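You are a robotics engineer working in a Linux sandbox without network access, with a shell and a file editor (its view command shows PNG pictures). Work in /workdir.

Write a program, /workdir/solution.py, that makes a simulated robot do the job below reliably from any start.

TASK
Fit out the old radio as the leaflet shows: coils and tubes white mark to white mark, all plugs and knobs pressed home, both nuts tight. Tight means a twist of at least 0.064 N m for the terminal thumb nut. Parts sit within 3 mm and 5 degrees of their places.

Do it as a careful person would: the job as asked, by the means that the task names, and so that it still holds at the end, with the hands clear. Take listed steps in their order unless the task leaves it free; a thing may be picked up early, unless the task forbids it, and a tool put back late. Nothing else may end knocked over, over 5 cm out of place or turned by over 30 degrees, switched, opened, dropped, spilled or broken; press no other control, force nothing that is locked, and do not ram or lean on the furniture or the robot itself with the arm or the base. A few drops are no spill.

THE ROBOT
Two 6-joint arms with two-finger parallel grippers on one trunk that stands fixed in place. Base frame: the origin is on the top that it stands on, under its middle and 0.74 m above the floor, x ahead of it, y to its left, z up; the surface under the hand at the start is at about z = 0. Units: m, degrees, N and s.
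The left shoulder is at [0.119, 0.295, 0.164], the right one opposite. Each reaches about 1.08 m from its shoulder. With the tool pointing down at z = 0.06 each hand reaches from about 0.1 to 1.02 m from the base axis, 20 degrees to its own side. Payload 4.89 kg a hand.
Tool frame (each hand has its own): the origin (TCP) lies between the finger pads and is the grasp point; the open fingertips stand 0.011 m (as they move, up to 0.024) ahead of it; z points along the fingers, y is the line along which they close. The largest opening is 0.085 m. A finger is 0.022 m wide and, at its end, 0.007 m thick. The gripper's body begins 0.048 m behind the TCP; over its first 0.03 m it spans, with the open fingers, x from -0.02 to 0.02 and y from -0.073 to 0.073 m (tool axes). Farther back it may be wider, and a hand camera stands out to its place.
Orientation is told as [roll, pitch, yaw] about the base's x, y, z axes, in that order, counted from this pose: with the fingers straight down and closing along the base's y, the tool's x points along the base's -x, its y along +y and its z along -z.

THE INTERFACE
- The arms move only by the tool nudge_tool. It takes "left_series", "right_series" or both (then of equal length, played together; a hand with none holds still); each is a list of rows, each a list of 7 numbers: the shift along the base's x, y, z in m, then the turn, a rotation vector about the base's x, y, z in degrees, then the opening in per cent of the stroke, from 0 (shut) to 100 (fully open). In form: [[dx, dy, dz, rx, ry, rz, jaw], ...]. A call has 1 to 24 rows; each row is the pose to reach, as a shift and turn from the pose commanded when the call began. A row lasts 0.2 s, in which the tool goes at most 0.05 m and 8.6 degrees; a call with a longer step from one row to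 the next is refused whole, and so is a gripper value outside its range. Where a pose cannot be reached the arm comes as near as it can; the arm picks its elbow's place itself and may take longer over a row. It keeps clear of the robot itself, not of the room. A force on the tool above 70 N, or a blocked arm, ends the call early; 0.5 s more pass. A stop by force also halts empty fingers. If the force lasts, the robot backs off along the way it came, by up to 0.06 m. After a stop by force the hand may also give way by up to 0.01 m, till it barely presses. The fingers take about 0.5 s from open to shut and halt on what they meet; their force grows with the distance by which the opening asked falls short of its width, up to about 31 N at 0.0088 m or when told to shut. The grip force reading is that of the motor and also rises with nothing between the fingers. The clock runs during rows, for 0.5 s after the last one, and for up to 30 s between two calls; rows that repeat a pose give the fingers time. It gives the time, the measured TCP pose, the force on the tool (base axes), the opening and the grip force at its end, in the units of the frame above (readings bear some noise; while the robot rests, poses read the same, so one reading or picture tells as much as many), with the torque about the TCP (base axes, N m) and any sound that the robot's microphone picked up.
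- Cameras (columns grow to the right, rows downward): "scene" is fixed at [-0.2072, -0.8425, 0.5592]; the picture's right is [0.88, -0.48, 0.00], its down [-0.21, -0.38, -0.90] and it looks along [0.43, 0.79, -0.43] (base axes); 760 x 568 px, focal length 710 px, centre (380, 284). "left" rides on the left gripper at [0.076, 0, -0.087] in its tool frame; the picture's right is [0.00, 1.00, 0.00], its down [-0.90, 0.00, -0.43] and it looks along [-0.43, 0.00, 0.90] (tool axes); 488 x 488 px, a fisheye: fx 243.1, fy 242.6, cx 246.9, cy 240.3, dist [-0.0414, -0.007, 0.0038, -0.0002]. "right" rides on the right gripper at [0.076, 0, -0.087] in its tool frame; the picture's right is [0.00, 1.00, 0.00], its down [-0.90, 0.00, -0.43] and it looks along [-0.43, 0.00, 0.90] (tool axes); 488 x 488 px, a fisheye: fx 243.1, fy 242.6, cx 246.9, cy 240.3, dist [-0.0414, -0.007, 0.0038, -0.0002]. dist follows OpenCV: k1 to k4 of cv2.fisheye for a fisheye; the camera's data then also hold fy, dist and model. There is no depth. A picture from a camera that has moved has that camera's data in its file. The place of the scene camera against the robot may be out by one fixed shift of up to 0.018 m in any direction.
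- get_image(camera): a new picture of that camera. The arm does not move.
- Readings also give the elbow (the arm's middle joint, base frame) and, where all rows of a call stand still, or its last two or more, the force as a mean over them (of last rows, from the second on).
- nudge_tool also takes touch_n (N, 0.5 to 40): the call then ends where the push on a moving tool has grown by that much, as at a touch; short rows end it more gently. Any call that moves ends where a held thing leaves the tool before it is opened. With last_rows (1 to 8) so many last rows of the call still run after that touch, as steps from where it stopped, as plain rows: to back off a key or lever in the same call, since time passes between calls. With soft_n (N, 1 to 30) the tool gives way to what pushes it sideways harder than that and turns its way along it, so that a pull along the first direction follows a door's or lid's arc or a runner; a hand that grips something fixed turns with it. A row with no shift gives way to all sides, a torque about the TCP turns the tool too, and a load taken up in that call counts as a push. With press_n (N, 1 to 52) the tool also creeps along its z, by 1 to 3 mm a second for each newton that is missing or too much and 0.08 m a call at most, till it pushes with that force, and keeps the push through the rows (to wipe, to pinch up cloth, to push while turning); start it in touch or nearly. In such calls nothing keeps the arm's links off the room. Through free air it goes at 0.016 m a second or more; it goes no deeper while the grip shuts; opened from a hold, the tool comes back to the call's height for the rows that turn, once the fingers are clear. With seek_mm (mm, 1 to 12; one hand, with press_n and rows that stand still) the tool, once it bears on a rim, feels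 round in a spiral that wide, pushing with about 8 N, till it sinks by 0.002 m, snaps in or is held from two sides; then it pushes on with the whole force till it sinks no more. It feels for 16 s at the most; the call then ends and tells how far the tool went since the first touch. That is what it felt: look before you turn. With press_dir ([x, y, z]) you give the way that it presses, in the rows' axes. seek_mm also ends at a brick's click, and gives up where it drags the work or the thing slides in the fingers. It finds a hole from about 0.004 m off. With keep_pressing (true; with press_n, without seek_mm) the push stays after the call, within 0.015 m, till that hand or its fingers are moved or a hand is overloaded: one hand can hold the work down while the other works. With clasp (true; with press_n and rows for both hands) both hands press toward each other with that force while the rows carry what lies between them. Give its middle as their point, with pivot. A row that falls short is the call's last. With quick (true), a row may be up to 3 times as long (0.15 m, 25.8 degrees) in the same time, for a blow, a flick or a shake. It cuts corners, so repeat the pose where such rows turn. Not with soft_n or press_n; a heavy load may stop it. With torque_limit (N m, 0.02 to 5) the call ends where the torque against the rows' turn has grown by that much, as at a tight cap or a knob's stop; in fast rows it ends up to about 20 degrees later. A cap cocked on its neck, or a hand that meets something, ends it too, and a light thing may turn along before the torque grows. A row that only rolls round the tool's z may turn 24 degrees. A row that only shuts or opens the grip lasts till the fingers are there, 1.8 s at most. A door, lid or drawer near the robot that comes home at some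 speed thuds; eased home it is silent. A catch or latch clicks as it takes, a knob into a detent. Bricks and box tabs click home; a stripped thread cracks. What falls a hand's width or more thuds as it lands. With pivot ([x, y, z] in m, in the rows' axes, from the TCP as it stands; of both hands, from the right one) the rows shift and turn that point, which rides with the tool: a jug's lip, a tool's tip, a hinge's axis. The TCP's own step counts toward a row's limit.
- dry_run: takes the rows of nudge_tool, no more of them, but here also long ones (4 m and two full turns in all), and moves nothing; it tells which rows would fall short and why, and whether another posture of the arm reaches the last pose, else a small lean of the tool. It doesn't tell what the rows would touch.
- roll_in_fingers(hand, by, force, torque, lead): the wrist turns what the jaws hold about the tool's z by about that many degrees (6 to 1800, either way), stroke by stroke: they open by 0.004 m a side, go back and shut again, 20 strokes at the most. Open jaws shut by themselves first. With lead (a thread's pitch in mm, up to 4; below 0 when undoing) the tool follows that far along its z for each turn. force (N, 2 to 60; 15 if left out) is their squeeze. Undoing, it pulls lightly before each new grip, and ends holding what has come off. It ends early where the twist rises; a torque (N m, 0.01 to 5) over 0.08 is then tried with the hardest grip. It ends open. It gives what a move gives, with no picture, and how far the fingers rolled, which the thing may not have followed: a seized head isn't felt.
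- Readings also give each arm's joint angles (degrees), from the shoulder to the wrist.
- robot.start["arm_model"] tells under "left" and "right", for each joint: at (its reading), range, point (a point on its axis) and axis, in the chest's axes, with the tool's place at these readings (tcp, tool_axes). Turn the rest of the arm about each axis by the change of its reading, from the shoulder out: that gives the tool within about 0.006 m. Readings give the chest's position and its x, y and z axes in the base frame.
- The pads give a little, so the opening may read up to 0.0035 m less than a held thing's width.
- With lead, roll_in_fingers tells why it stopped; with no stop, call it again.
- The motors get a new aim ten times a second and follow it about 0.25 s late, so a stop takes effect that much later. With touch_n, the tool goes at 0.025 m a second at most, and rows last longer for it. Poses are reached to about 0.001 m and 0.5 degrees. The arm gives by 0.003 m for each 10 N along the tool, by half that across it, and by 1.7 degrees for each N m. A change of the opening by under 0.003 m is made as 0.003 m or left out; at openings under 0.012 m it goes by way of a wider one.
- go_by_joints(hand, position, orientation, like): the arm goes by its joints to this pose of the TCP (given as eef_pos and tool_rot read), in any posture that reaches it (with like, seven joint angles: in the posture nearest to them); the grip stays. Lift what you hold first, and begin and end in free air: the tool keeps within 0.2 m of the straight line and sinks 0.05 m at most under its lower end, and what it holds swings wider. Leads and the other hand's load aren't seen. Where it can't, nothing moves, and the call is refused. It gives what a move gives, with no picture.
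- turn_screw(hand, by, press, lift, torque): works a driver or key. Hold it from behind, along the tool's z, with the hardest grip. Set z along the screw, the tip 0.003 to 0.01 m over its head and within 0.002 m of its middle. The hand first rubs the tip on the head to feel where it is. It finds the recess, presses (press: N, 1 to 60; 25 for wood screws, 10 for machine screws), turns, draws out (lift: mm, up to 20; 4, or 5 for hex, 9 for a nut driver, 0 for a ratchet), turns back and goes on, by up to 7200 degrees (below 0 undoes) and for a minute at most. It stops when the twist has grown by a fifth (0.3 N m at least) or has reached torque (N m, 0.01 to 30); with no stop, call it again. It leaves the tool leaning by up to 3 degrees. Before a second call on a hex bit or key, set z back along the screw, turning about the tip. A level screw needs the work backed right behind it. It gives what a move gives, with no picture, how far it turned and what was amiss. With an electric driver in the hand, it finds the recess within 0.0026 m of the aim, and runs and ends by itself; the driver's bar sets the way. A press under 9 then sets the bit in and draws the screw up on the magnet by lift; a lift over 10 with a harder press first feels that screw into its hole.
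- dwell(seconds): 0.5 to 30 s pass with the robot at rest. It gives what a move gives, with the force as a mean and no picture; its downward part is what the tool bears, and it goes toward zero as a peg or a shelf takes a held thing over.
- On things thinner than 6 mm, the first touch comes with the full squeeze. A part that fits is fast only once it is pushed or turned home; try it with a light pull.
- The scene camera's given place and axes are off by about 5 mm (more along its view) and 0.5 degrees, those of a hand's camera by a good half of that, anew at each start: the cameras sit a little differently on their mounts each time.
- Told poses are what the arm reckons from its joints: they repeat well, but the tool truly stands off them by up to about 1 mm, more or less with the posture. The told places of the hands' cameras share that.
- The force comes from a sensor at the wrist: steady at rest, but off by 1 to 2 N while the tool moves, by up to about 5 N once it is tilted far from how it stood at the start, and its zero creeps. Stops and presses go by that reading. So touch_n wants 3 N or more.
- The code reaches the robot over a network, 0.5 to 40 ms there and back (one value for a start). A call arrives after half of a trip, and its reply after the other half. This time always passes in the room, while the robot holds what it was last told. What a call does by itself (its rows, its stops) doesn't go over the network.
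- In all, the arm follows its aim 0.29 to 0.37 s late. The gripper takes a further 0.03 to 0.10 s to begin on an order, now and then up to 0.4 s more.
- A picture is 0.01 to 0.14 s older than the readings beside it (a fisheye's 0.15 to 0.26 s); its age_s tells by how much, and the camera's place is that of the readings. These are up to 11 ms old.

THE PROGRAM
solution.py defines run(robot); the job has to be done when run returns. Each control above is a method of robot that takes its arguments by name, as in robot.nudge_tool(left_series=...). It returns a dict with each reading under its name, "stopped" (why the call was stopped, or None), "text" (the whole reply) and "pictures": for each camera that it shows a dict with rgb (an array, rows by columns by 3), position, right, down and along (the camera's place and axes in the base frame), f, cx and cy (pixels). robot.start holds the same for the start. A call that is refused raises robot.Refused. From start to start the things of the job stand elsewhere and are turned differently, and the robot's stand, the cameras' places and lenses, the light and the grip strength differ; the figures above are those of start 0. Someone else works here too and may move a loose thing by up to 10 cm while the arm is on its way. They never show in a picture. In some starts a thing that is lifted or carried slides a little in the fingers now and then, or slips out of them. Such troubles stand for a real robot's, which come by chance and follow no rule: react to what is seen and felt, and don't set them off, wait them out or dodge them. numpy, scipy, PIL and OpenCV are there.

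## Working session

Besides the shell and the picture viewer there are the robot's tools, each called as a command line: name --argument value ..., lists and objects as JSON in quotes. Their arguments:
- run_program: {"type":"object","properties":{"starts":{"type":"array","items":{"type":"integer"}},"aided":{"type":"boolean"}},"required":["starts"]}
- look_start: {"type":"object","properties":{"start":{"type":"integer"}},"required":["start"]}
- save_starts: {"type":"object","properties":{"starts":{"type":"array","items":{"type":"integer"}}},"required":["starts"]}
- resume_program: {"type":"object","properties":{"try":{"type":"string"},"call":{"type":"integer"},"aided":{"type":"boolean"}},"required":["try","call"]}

Start 0 reads:
time_s: 0.0
left_eef_pos: [0.5079, 0.4828, 0.3304]
left_tool_rot: [-0.1, 0.0, 0.0]
left_force: [0.0, 0.0, 0.0]
left_wrist_torque: [0.0, 0.0, 0.0]
left_finger_gap: 0.0853
left_grip_force: 0.1
left_joint angles: [-25.3, -8.1, 0.0, 99.9, 91.7, 89.9, -25.3]
left_elbow: [0.0089, 0.388, 0.5852]
right_eef_pos: [0.4744, 0.0019, 0.2903]
right_tool_rot: [0.0, 0.0, 0.0]
right_force: [0.0, 0.0, 0.0]
right_wrist_torque: [0.0, 0.0, 0.0]
right_finger_gap: 0.0853
right_grip_force: 0.0
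right_joint angles: [32.4, 11.8, 0.0, 85.1, 96.9, 90.0, 32.5]
right_elbow: [0.13, -0.367, 0.5801]
chest position: [0.0002, 0.0, 0.164]
chest axes: [[1.0, -0.0004, 0.0], [0.0004, 1.0, 0.0], [0.0, 0.0, 1.0]]
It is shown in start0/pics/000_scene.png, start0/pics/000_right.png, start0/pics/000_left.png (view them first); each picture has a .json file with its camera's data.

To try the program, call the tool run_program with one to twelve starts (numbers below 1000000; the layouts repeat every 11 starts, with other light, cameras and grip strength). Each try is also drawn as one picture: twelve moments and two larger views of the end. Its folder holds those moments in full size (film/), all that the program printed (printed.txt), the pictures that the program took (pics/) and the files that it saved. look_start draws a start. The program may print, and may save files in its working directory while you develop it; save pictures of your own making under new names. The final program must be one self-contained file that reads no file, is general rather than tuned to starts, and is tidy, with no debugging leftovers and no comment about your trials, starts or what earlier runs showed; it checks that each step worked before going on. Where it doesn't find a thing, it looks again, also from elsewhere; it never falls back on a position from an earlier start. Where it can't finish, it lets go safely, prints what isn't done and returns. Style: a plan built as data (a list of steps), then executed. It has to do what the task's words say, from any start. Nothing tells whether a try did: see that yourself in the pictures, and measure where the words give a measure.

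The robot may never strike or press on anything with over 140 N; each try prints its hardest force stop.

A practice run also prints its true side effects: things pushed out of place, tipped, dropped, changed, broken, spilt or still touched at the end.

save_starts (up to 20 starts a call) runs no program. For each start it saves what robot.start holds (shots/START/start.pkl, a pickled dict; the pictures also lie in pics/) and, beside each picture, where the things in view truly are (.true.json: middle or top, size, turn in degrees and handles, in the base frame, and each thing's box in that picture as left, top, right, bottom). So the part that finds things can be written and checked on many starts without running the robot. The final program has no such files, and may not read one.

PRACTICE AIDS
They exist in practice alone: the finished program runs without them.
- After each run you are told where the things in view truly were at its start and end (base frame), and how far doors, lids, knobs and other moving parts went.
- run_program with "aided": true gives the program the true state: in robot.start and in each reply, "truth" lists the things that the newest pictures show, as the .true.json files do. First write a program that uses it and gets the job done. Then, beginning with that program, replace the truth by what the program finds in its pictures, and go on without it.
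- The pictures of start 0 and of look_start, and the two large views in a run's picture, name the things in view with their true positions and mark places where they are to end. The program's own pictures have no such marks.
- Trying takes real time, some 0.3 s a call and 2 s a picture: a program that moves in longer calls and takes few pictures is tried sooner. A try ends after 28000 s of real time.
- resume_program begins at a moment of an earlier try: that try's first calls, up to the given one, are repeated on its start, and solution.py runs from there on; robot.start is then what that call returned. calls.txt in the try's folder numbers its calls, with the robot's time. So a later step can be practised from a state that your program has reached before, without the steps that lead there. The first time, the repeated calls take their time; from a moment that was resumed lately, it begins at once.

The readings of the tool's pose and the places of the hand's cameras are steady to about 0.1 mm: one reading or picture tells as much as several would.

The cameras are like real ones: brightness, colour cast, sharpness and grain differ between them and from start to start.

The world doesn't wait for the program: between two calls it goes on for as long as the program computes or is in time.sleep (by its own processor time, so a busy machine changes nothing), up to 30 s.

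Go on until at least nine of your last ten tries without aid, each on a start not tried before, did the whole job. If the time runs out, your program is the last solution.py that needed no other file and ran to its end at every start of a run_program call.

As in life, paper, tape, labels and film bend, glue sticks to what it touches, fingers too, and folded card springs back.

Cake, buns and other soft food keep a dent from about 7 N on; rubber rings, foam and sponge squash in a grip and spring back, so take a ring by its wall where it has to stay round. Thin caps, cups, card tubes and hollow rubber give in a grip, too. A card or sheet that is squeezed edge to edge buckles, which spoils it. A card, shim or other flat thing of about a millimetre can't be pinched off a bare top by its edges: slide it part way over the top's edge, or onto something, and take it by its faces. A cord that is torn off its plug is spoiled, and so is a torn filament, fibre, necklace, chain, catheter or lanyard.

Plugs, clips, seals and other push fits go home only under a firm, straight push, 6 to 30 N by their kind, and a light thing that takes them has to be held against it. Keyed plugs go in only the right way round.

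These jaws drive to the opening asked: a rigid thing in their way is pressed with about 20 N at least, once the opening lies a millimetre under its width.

```bash
cd /workdir; ls -laR . | head -50; cat start0/pics/*.json
```

```text
.:
total 16
drwxr-xr-x  4 agent agent 4096 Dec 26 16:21 .
drwxr-xr-x 22 root  root  4096 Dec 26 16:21 ..
drwxr-xr-x  2 agent agent 4096 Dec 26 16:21 pics
drwxr-xr-x  3 agent agent 4096 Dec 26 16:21 start0

./pics:
total 8
drwxr-xr-x 2 agent agent 4096 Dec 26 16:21 .
drwxr-xr-x 4 agent agent 4096 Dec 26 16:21 ..

./start0:
total 12
drwxr-xr-x 3 agent agent 4096 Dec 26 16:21 .
drwxr-xr-x 4 agent agent 4096 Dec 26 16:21 ..
drwxr-xr-x 2 agent agent 4096 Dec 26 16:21 pics

./start0/pics:
total 1324
drwxr-xr-x 2 agent agent   4096 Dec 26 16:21 .
drwxr-xr-x 3 agent agent   4096 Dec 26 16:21 ..
-rw-r--r-- 1 agent agent    274 Jan  1  1970 000_left.json
-rw-r--r-- 1 agent agent 318130 Jan  1  1970 000_left.png
-rw-r--r-- 1 agent agent    271 Jan  1  1970 000_right.json
-rw-r--r-- 1 agent agent 371661 Jan  1  1970 000_right.png
-rw-r--r-- 1 agent agent    198 Jan  1  1970 000_scene.json
-rw-r--r-- 1 agent agent 640790 Jan  1  1970 000_scene.png
{"position": [0.4323, 0.4834, 0.4174], "right": [0.0026, 1.0, -0.0012], "down": [0.9039, -0.0018, 0.4279], "along": [0.4279, -0.0022, -0.9038], "f": 243.1, "cx": 246.9, "cy": 240.3, "fy": 242.6, "dist": [-0.0414, -0.007, 0.0038, -0.0002], "model": "fisheye", "age_s": 0.181}{"position": [0.398, 0.0024, 0.3773], "right": [0.0033, 1.0, -0.0001], "down": [0.9034, -0.003, 0.4287], "along": [0.4287, -0.0015, -0.9034], "f": 243.1, "cx": 246.9, "cy": 240.3, "fy": 242.6, "dist": [-0.0414, -0.007, 0.0038, -0.0002], "model": "fisheye", "age_s": 0.22}{"position": [-0.2072, -0.8425, 0.5592], "right": [0.8778, -0.479, 0.0],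 "down": [-0.2052, -0.3761, -0.9036], "along": [0.4328, 0.7932, -0.4285], "f": 709.6, "cx": 380.0, "cy": 284.0, "age_s": 0.03}
```

View /workdir/start0/pics/000_scene.png

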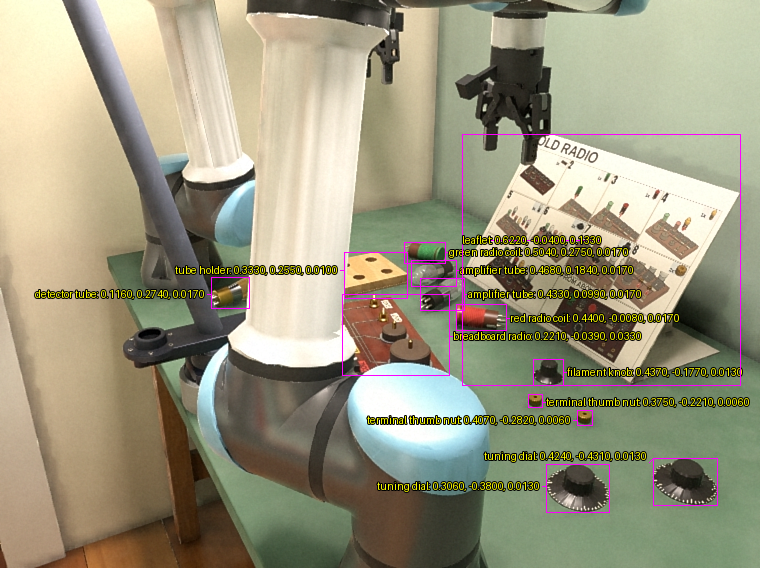

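View /workdir/start0/pics/000_right.png

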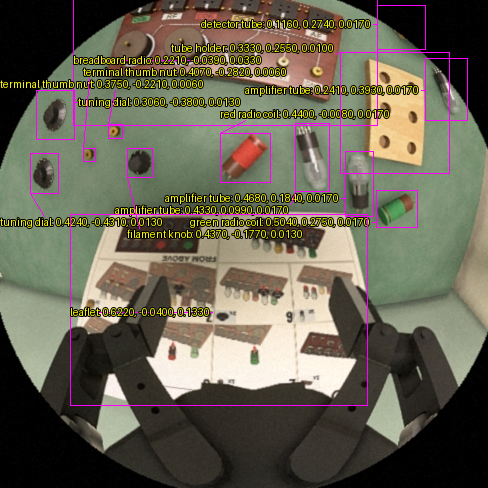

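View /workdir/start0/pics/000_left.png

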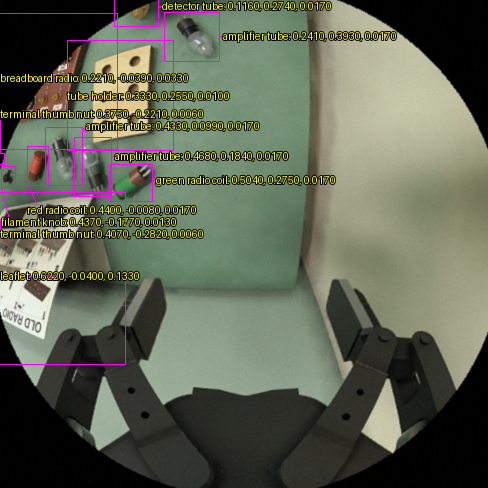

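save_starts --starts '[0,1,2,3,4,5,6,7,8,9,10]'

```text
shots/0: start.pkl, pics/000_scene.true.json, pics/000_right.true.json, pics/000_left.true.json
shots/1: start.pkl, pics/000_scene.true.json, pics/000_right.true.json, pics/000_left.true.json
shots/2: start.pkl, pics/000_scene.true.json, pics/000_right.true.json, pics/000_left.true.json
shots/3: start.pkl, pics/000_scene.true.json, pics/000_right.true.json, pics/000_left.true.json
shots/4: start.pkl, pics/000_scene.true.json, pics/000_right.true.json, pics/000_left.true.json
shots/5: start.pkl, pics/000_scene.true.json, pics/000_right.true.json, pics/000_left.true.json
shots/6: start.pkl, pics/000_scene.true.json, pics/000_right.true.json, pics/000_left.true.json
shots/7: start.pkl, pics/000_scene.true.json, pics/000_right.true.json, pics/000_left.true.json
shots/8: start.pkl, pics/000_scene.true.json, pics/000_right.true.json, pics/000_left.true.json
shots/9: start.pkl, pics/000_scene.true.json, pics/000_right.true.json, pics/000_left.true.json
shots/10: start.pkl, pics/000_scene.true.json, pics/000_right.true.json, pics/000_left.true.json
```

```bash
cd /workdir; ls -R shots | head -40; nproc; free -g; python3 -c "import cv2, scipy, numpy, sys; print(cv2.__version__, scipy.__version__, numpy.__version__, sys.version)"; pip list 2>/dev/null
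```

```text
shots:
0
1
10
2
3
4
5
6
7
8
9

shots/0:
pics
start.pkl

shots/0/pics:
000_left.json
000_left.png
000_left.true.json
000_right.json
000_right.png
000_right.true.json
000_scene.json
000_scene.png
000_scene.true.json

shots/1:
pics
start.pkl

shots/1/pics:
000_left.json
000_left.png
000_left.true.json
000_right.json
000_right.png
000_right.true.json
000_scene.json
2
               total        used        free      shared  buff/cache   available
Mem:               3           0           3           0           0           3
Swap:              0           0           0
4.12.0 1.16.1 2.3.5 3.13.15 (main, Aug  5 2026, 12:25:43) [GCC 15.3.0]
```

```bash
cd /workdir; cat shots/0/pics/000_right.true.json; echo; cat shots/0/pics/000_scene.true.json; echo; python3 -c "
import pickle
d=pickle.load(open('shots/0/start.pkl','rb'))
for k,v in d.items():
    if k=='pictures':
        for c,p in v.items(): print(c,{a:(b if a!='rgb' else b.shape) for a,b in p.items()})
    else: print(k,':',v)
"
```

```text
{"time_s": 0.0, "things": [{"name": "breadboard radio", "centre": [0.221, -0.039, 0.033], "size": [0.36, 0.176, 0.066], "yaw": 79.0, "tilt": 0, "foot_top_z": [0.0, 0.066], "box": [73, -10, 377, 125]}, {"name": "green radio coil", "centre": [0.504, 0.275, 0.017], "size": [0.036, 0.036, 0.079], "yaw": 39.0, "tilt": 88, "foot_top_z": [-0.006, 0.039], "box": [376, 190, 417, 227]}, {"name": "red radio coil", "centre": [0.44, -0.008, 0.017], "size": [0.036, 0.036, 0.079], "yaw": -123.0, "tilt": 88, "foot_top_z": [-0.006, 0.039], "box": [220, 133, 270, 182]}, {"name": "detector tube", "centre": [0.116, 0.274, 0.017], "size": [0.037, 0.037, 0.105], "yaw": 111.0, "tilt": 88, "foot_top_z": [-0.008, 0.042], "box": [377, 5, 425, 49]}, {"name": "amplifier tube", "centre": [0.468, 0.184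, 0.017], "size": [0.037, 0.037, 0.105], "yaw": -69.0, "tilt": 88, "foot_top_z": [-0.008, 0.042], "box": [345, 151, 373, 216]}, {"name": "amplifier tube", "centre": [0.433, 0.099, 0.017], "size": [0.037, 0.037, 0.105], "yaw": 117.0, "tilt": 88, "foot_top_z": [-0.008, 0.042], "box": [295, 123, 329, 191]}, {"name": "amplifier tube", "centre": [0.241, 0.393, 0.017], "size": [0.037, 0.037, 0.105], "yaw": 129.0, "tilt": 88, "foot_top_z": [-0.008, 0.042], "box": [425, 58, 467, 120]}, {"name": "tuning dial", "centre": [0.306, -0.38, 0.013], "size": [0.07, 0.07, 0.025], "yaw": 61.0, "tilt": 0, "foot_top_z": [0.0, 0.025], "box": [36, 90, 74, 139]}, {"name": "tuning dial", "centre": [0.424, -0.431, 0.013], "size": [0.07, 0.07, 0.025], "yaw": -55.0, "tilt": 0, "foot_top_z": [0.0, 0.025], "box": [30, 153, 58, 193]}, {"name": "filament knob", "centre": [0.437, -0.177, 0.013], "size": [0.042, 0.042, 0.025], "yaw": 166.0, "tilt": 0, "foot_top_z": [0.0, 0.025], "box": [127, 148, 152, 177]}, {"name": "terminal thumb nut", "centre": [0.375, -0.221, 0.006], "size": [0.018, 0.018, 0.011], "yaw": 6.0, "tilt": 0, "foot_top_z": [0.0, 0.011], "box": [108, 124, 122, 138]}, {"name": "terminal thumb nut", "centre": [0.407, -0.282, 0.006], "size": [0.018, 0.018, 0.011], "yaw": 79.0, "tilt": 0, "foot_top_z": [0.0, 0.011], "box": [83, 148, 95, 161]}, {"name": "leaflet", "centre": [0.622, -0.04, 0.133], "size": [0.42, 0.193, 0.265], "yaw": -90.0, "tilt": 0, "foot_top_z": [0.0, 0.265], "box": [70, 214, 367, 405]}, {"name": "tube holder", "centre": [0.333, 0.255, 0.01], "size": [0.12, 0.172, 0.02], "yaw": -90.0, "tilt": 0, "foot_top_z": [0.0, 0.02], "box": [340, 52, 449, 173]}]}
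{"time_s": 0.0, "things": [{"name": "breadboard radio", "centre": [0.221, -0.039, 0.033], "size": [0.36, 0.176, 0.066], "yaw": 79.0, "tilt": 0, "foot_top_z": [0.0, 0.066], "box": [342, 294, 449, 375]}, {"name": "green radio coil", "centre": [0.504, 0.275, 0.017], "size": [0.036, 0.036, 0.079], "yaw": 39.0, "tilt": 88, "foot_top_z": [-0.006, 0.039], "box": [404, 242, 445, 263]}, {"name": "red radio coil", "centre": [0.44, -0.008, 0.017], "size": [0.036, 0.036, 0.079], "yaw": -123.0, "tilt": 88, "foot_top_z": [-0.006, 0.039], "box": [456, 304, 506, 330]}, {"name": "detector tube", "centre": [0.116, 0.274, 0.017], "size": [0.037, 0.037, 0.105], "yaw": 111.0, "tilt": 88, "foot_top_z": [-0.008, 0.042], "box": [211, 277, 249, 308]}, {"name": "amplifier tube", "centre": [0.468, 0.184, 0.017], "size": [0.037, 0.037, 0.105], "yaw": -69.0, "tilt": 88, "foot_top_z": [-0.008, 0.042], "box": [411, 260, 456, 286]}, {"name": "amplifier tube", "centre": [0.433, 0.099, 0.017], "size": [0.037, 0.037, 0.105], "yaw": 117.0, "tilt": 88, "foot_top_z": [-0.008, 0.042], "box": [420, 278, 464, 310]}, {"name": "amplifier tube", "centre": [0.241, 0.393, 0.017], "size": [0.037, 0.037, 0.105], "yaw": 129.0, "tilt": 88, "foot_top_z": [-0.008, 0.042]}, {"name": "tuning dial", "centre": [0.306, -0.38, 0.013], "size": [0.07, 0.07, 0.025], "yaw": 61.0, "tilt": 0, "foot_top_z": [0.0, 0.025], "box": [546, 464, 609, 512]}, {"name": "tuning dial", "centre": [0.424, -0.431, 0.013], "size": [0.07, 0.07, 0.025], "yaw": -55.0, "tilt": 0, "foot_top_z": [0.0, 0.025], "box": [653, 458, 717, 505]}, {"name": "filament knob", "centre": [0.437, -0.177, 0.013], "size": [0.042, 0.042, 0.025], "yaw": 166.0, "tilt": 0, "foot_top_z": [0.0, 0.025], "box": [533, 359, 563, 385]}, {"name": "terminal thumb nut", "centre": [0.375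, -0.221, 0.006], "size": [0.018, 0.018, 0.011], "yaw": 6.0, "tilt": 0, "foot_top_z": [0.0, 0.011], "box": [528, 394, 542, 407]}, {"name": "terminal thumb nut", "centre": [0.407, -0.282, 0.006], "size": [0.018, 0.018, 0.011], "yaw": 79.0, "tilt": 0, "foot_top_z": [0.0, 0.011], "box": [577, 410, 592, 425]}, {"name": "leaflet", "centre": [0.622, -0.04, 0.133], "size": [0.42, 0.193, 0.265], "yaw": -90.0, "tilt": 0, "foot_top_z": [0.0, 0.265], "box": [462, 134, 740, 385]}, {"name": "tube holder", "centre": [0.333, 0.255, 0.01], "size": [0.12, 0.172, 0.02], "yaw": -90.0, "tilt": 0, "foot_top_z": [0.0, 0.02], "box": [344, 252, 407, 298]}]}
stopped : None
text : time_s: 0.0
left_eef_pos: [0.5079, 0.4828, 0.3304]
left_tool_rot: [-0.1, 0.0, 0.0]
left_force: [0.0, 0.0, 0.0]
left_wrist_torque: [0.0, 0.0, 0.0]
left_finger_gap: 0.0853
left_grip_force: 0.1
left_joint angles: [-25.3, -8.1, 0.0, 99.9, 91.7, 89.9, -25.3]
left_elbow: [0.0089, 0.388, 0.5852]
right_eef_pos: [0.4744, 0.0019, 0.2903]
right_tool_rot: [0.0, 0.0, 0.0]
right_force: [0.0, 0.0, 0.0]
right_wrist_torque: [0.0, 0.0, 0.0]
right_finger_gap: 0.0853
right_grip_force: 0.0
right_joint angles: [32.4, 11.8, 0.0, 85.1, 96.9, 90.0, 32.5]
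right_elbow: [0.13, -0.367, 0.5801]
chest position: [0.0002, 0.0, 0.164]
chest axes: [[1.0, -0.0004, 0.0], [0.0004, 1.0, 0.0], [0.0, 0.0, 1.0]]
time_s : 0.0
left_eef_pos : [0.5079, 0.4828, 0.3304]
left_tool_rot : [-0.1, 0.0, 0.0]
left_force : [0.0, 0.0, 0.0]
left_wrist_torque : [0.0, 0.0, 0.0]
left_finger_gap : 0.0853
left_grip_force : 0.1
left_joint angles : [-25.3, -8.1, 0.0, 99.9, 91.7, 89.9, -25.3]
left_elbow : [0.0089, 0.388, 0.5852]
right_eef_pos : [0.4744, 0.0019, 0.2903]
right_tool_rot : [0.0, 0.0, 0.0]
right_force : [0.0, 0.0, 0.0]
right_wrist_torque : [0.0, 0.0, 0.0]
right_finger_gap : 0.0853
right_grip_force : 0.0
right_joint angles : [32.4, 11.8, 0.0, 85.1, 96.9, 90.0, 32.5]
right_elbow : [0.13, -0.367, 0.5801]
chest position : [0.0002, 0.0, 0.164]
chest axes : [[1.0, -0.0004, 0.0], [0.0004, 1.0, 0.0], [0.0, 0.0, 1.0]]
scene {'position': array([-0.2072, -0.8425,  0.5592]), 'right': array([ 0.8778, -0.479 ,  0.    ]), 'down': array([-0.2052, -0.3761, -0.9036]), 'along': array([ 0.4328,  0.7932, -0.4285]), 'f': 709.6, 'cx': 380.0, 'cy': 284.0, 'age_s': 0.03, 'rgb': (568, 760, 3)}
right {'position': array([0.398 , 0.0024, 0.3773]), 'right': array([ 3.3e-03,  1.0e+00, -1.0e-04]), 'down': array([ 0.9034, -0.003 ,  0.4287]), 'along': array([ 0.4287, -0.0015, -0.9034]), 'f': 243.1, 'cx': 246.9, 'cy': 240.3, 'fy': 242.6, 'dist': array([-0.0414, -0.007 ,  0.0038, -0.0002]), 'model': 'fisheye', 'age_s': 0.22, 'rgb': (488, 488, 3)}
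left {'position': array([0.4323, 0.4834, 0.4174]), 'right': array([ 0.0026,  1.    , -0.0012]), 'down': array([ 0.9039, -0.0018,  0.4279]), 'along': array([ 0.4279, -0.0022, -0.9038]), 'f': 243.1, 'cx': 246.9, 'cy': 240.3, 'fy': 242.6, 'dist': array([-0.0414, -0.007 ,  0.0038, -0.0002]), 'model': 'fisheye', 'age_s': 0.181, 'rgb': (488, 488, 3)}
arm_model : {'left': {'at': [-25.28, -8.09, 0.0, 99.86, 91.71, 89.95, -25.26], 'range': [[-170.0, 170.0], [-95.0, 112.0], [0.0, 0.0], [2.0, 164.0], [-66.0, 273.0], [-170.0, 170.0], [-175.0, 175.0]], 'point': [[0.06, 0.42, 0.0], [0.1189, 0.2952, 0.0], [0.1189, 0.2952, 0.0], [0.0089, 0.3881, 0.4208], [0.3632, 0.5554, 0.4087], [0.4175, 0.4406, 0.4087], [0.5078, 0.4832, 0.3086]], 'axis': [[0.0, 0.0, -1.0], [-0.427, 0.9043, 0.0], [0.0, 0.0, 0.0], [-0.427, 0.9043, 0.0], [0.427, -0.9043, 0.0], [0.9043, 0.427, -0.0011], [0.0007, 0.0013, 1.0]], 'slides': [False, False, False, False, False, False, False], 'tcp': [0.5077, 0.483, 0.1665], 'tool_axes': [[-1.0, -0.0003, 0.0007], [-0.0003, 1.0, -0.0013], [-0.0007, -0.0013, -1.0]]}, 'right': {'at': [32.44, 11.85, 0.0, 85.11, 96.95, 90.02, 32.46], 'range': [[-170.0, 170.0], [-95.0, 112.0], [0.0, 0.0], [2.0, 164.0], [-66.0, 273.0], [-170.0, 170.0], [-175.0, 175.0]], 'point': [[0.06, -0.42, 0.0], [-0.014, -0.3035, 0.0], [-0.014, -0.3035, 0.0], [0.1299, -0.3673, 0.416], [0.4583, -0.1585, 0.3685], [0.3901, -0.0514, 0.3685], [0.4745, 0.0023, 0.2684]], 'axis': [[0.0, 0.0, 1.0], [-0.5365, 0.8439, 0.0], [0.0, 0.0, 0.0], [-0.5365, 0.8439, 0.0], [0.5365, -0.8439, 0.0], [-0.8439, -0.5365, 0.0003], [-0.0001, -0.0004, -1.0]], 'slides': [False, False, False, False, False, False, False], 'tcp': [0.4745, 0.0022, 0.1264], 'tool_axes': [[-1.0, 0.0003, 0.0001], [0.0003, 1.0, -0.0004], [-0.0001, -0.0004, -1.0]]}}
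```

```bash
cd /workdir; python3 -c "
import cv2, numpy as np
ims=[cv2.imread(f'shots/{i}/pics/000_scene.png') for i in range(11)]
ims.append(np.zeros_like(ims[0]))
rows=[np.hstack(ims[i*3:i*3+3]) for i in range(2)]
cv2.imwrite('pics/m1.png',np.vstack(rows))
rows=[np.hstack(ims[i*3:i*3+3]) for i in range(2,4)]
cv2.imwrite('pics/m2.png',np.vstack(rows))
"
```

```text
(no output)
```

View /workdir/pics/m1.png

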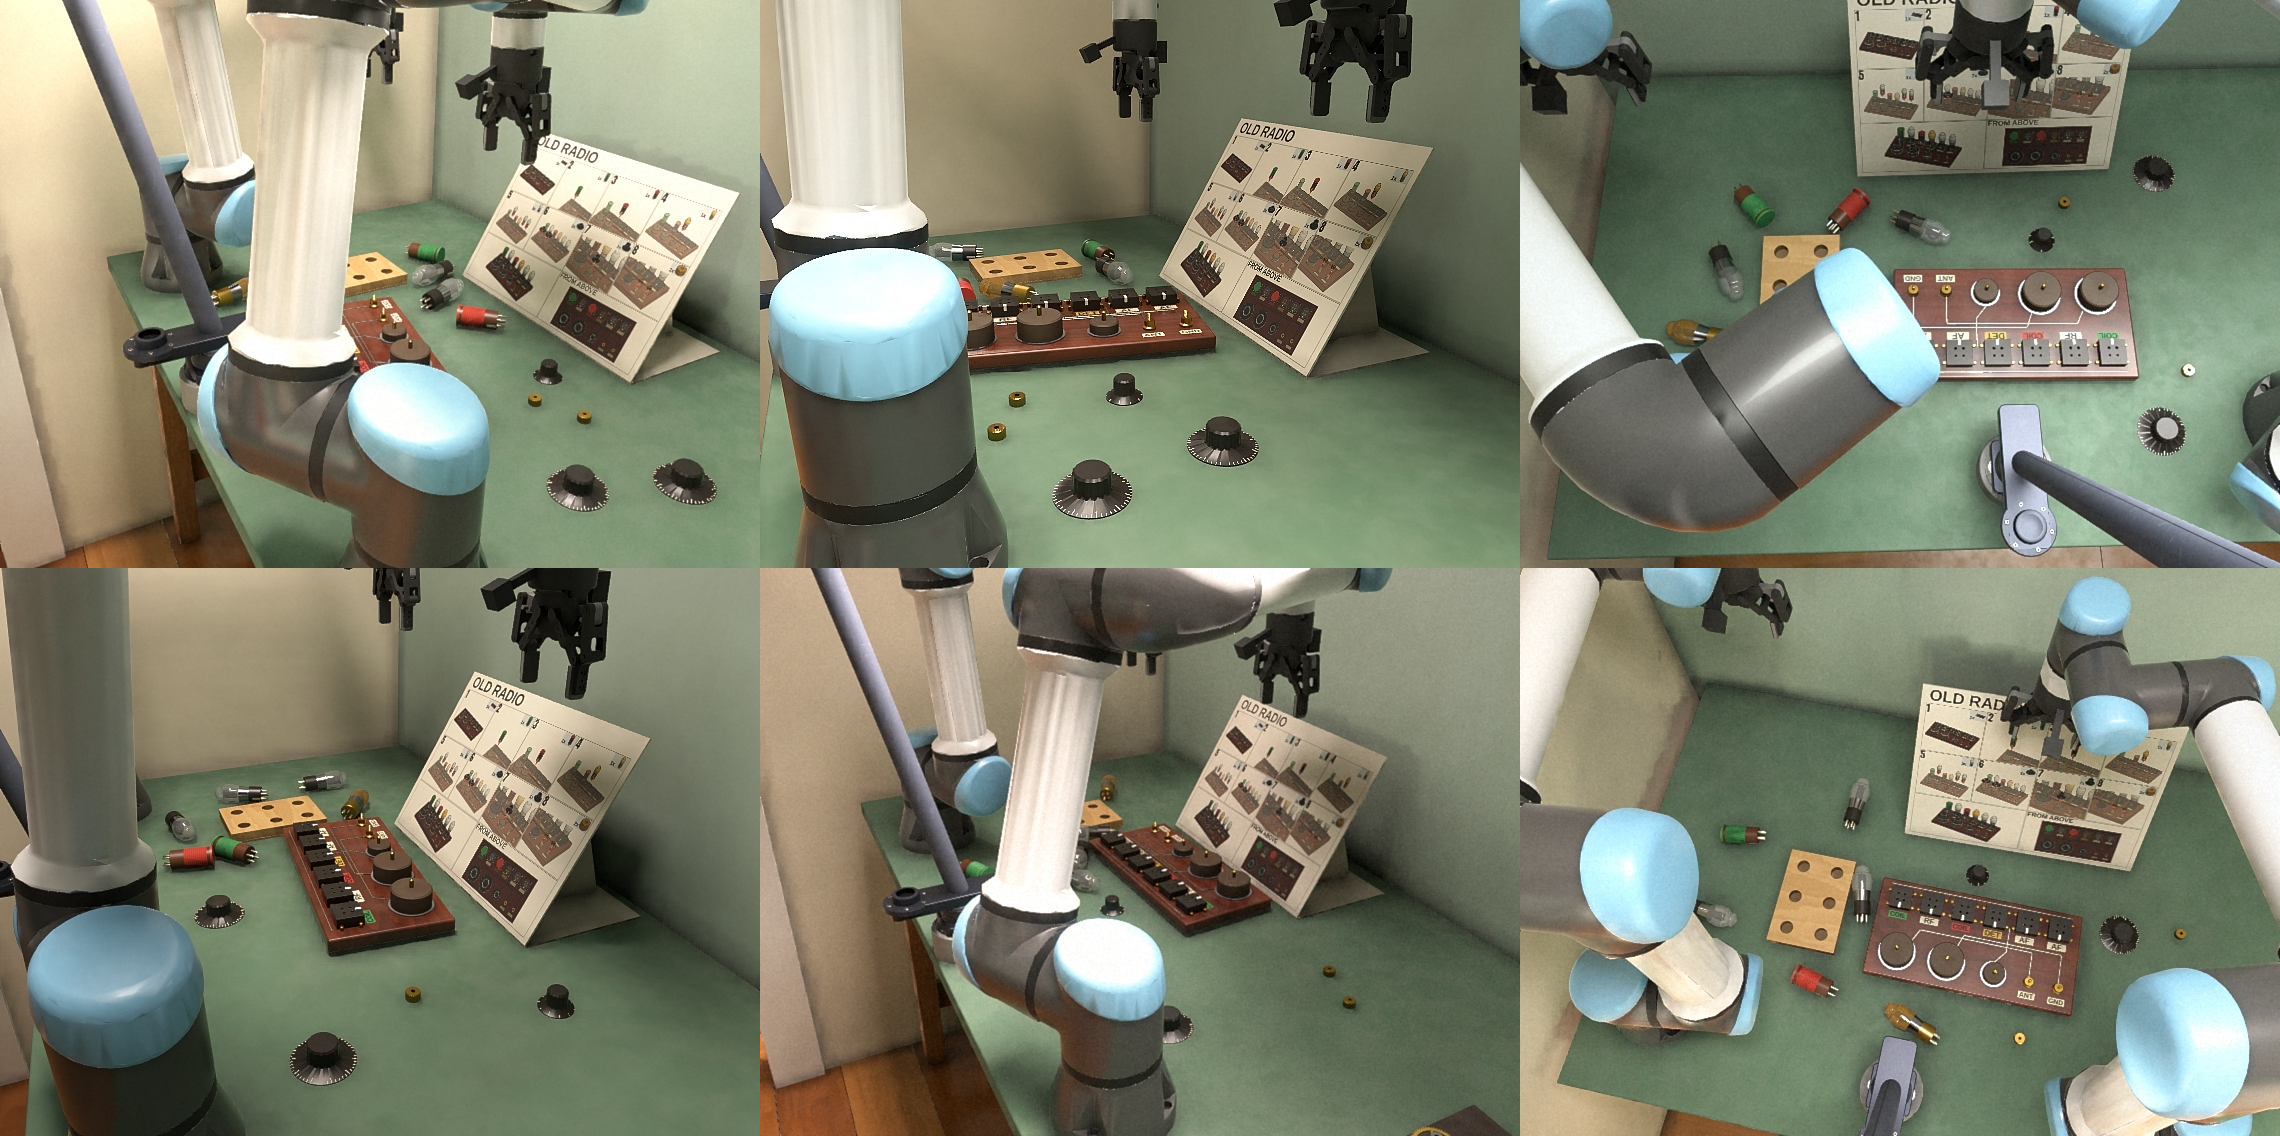

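View /workdir/pics/m2.png

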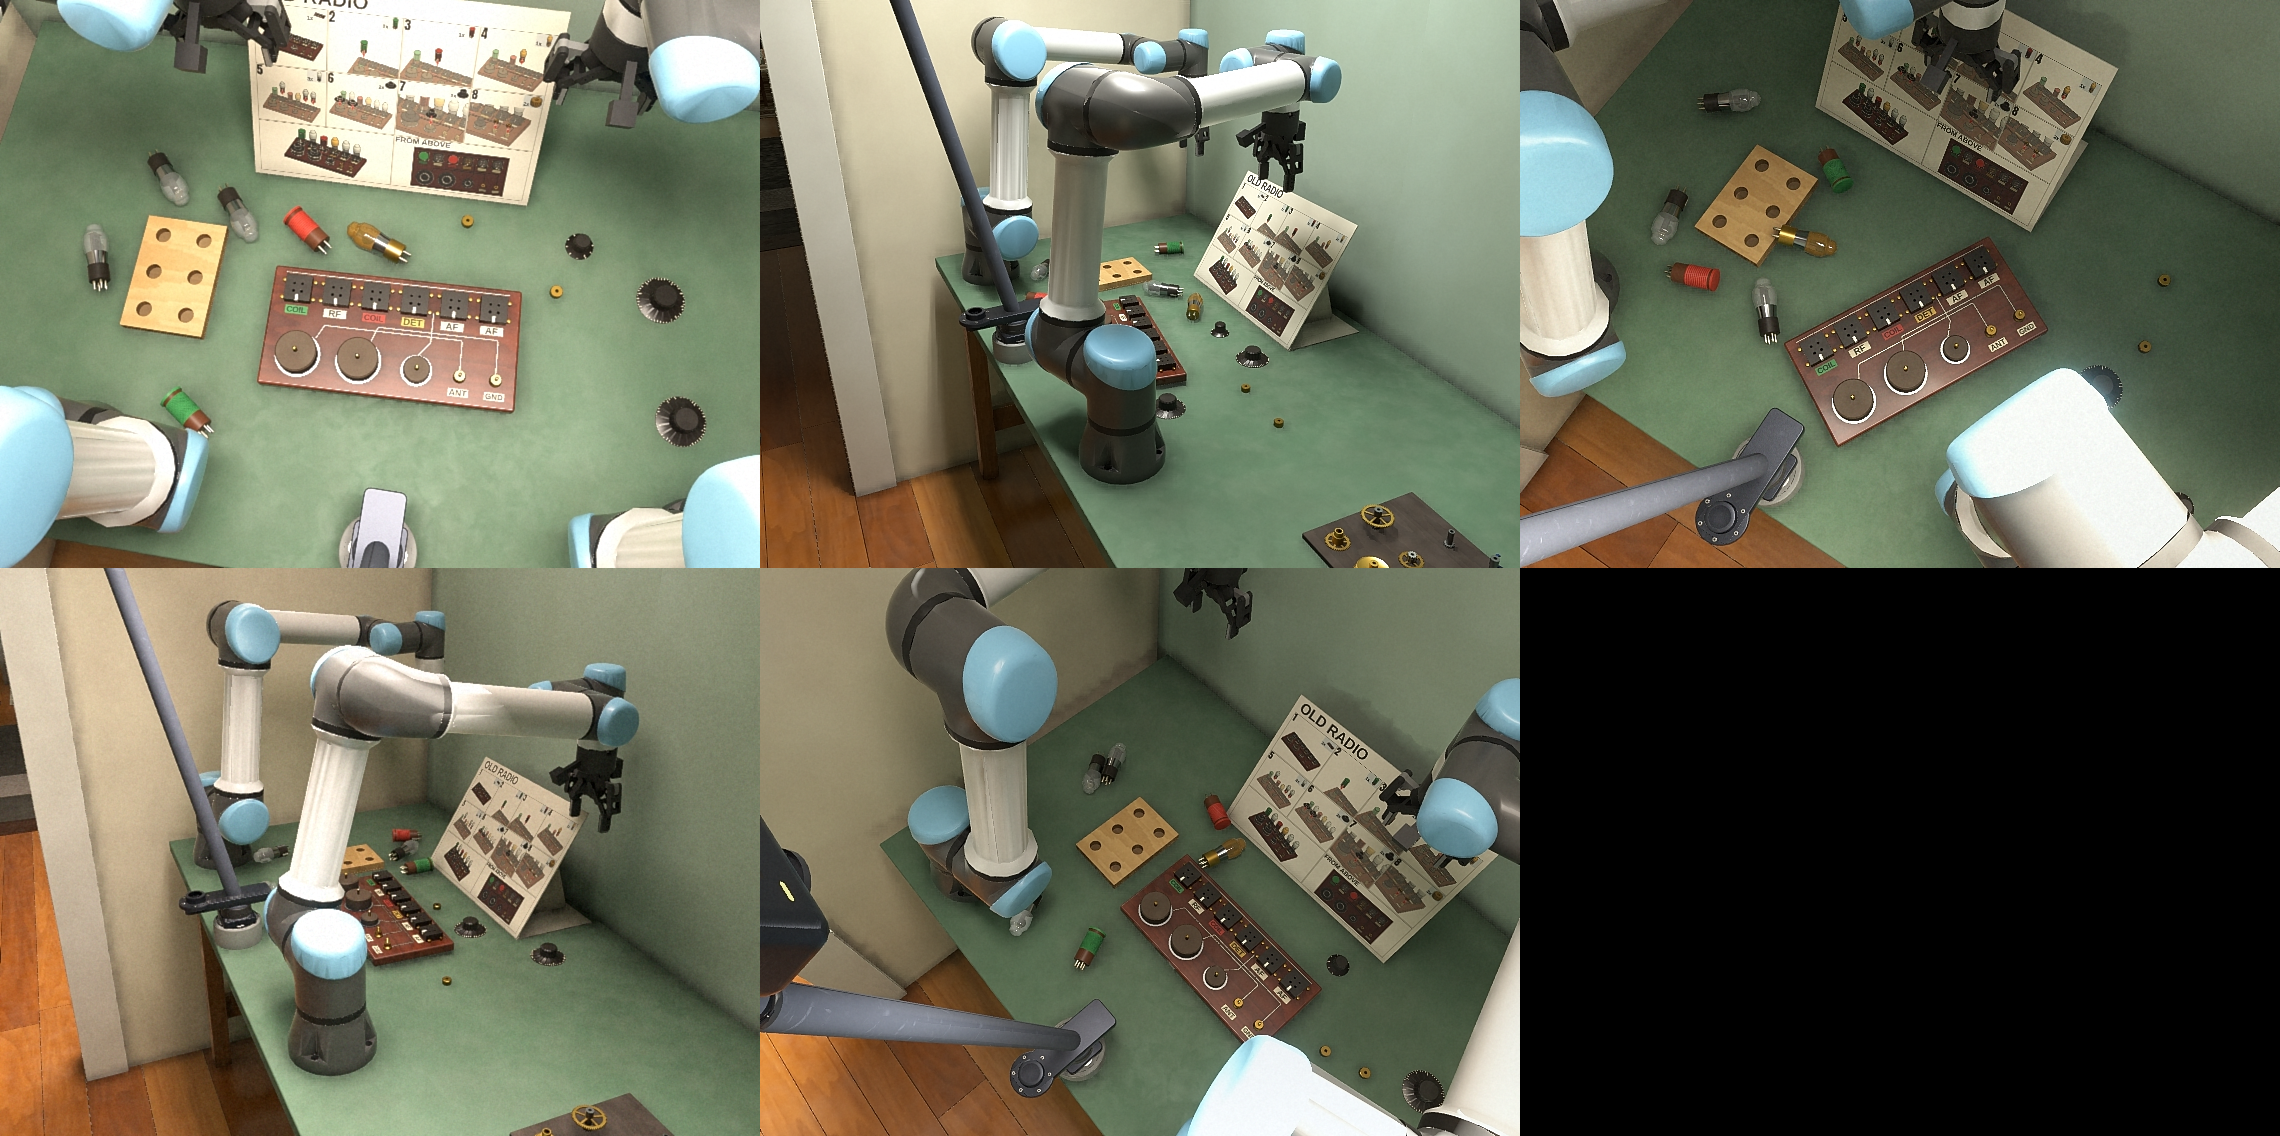

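look_start --start 1

```text
time_s: 0.0
left_eef_pos: [0.5417, 0.2447, 0.27]
left_tool_rot: [0.0, 0.0, 0.0]
left_force: [0.0, 0.0, 0.0]
left_wrist_torque: [0.0, 0.0, 0.0]
left_finger_gap: 0.0852
left_grip_force: 0.0
left_joint angles: [4.8, 1.4, 0.0, 100.0, 101.4, 90.0, 4.8]
left_elbow: [0.07, 0.4121, 0.5891]
right_eef_pos: [0.5721, -0.2619, 0.3102]
right_tool_rot: [0.0, 0.0, 0.0]
right_force: [0.0, 0.0, 0.0]
right_wrist_torque: [0.0, 0.0, 0.0]
right_finger_gap: 0.0852
right_grip_force: 0.0
right_joint angles: [2.7, 3.9, 0.0, 91.4, 95.3, 90.0, 2.7]
right_elbow: [0.0881, -0.412, 0.5882]
chest position: [0.0001, -0.0001, 0.164]
chest axes: [[1.0, -0.0004, 0.0], [0.0004, 1.0, 0.0], [0.0, 0.0, 1.0]]
pictures: runs/002_start1/pics/000_scene.png, runs/002_start1/pics/000_right.png, runs/002_start1/pics/000_left.png
```

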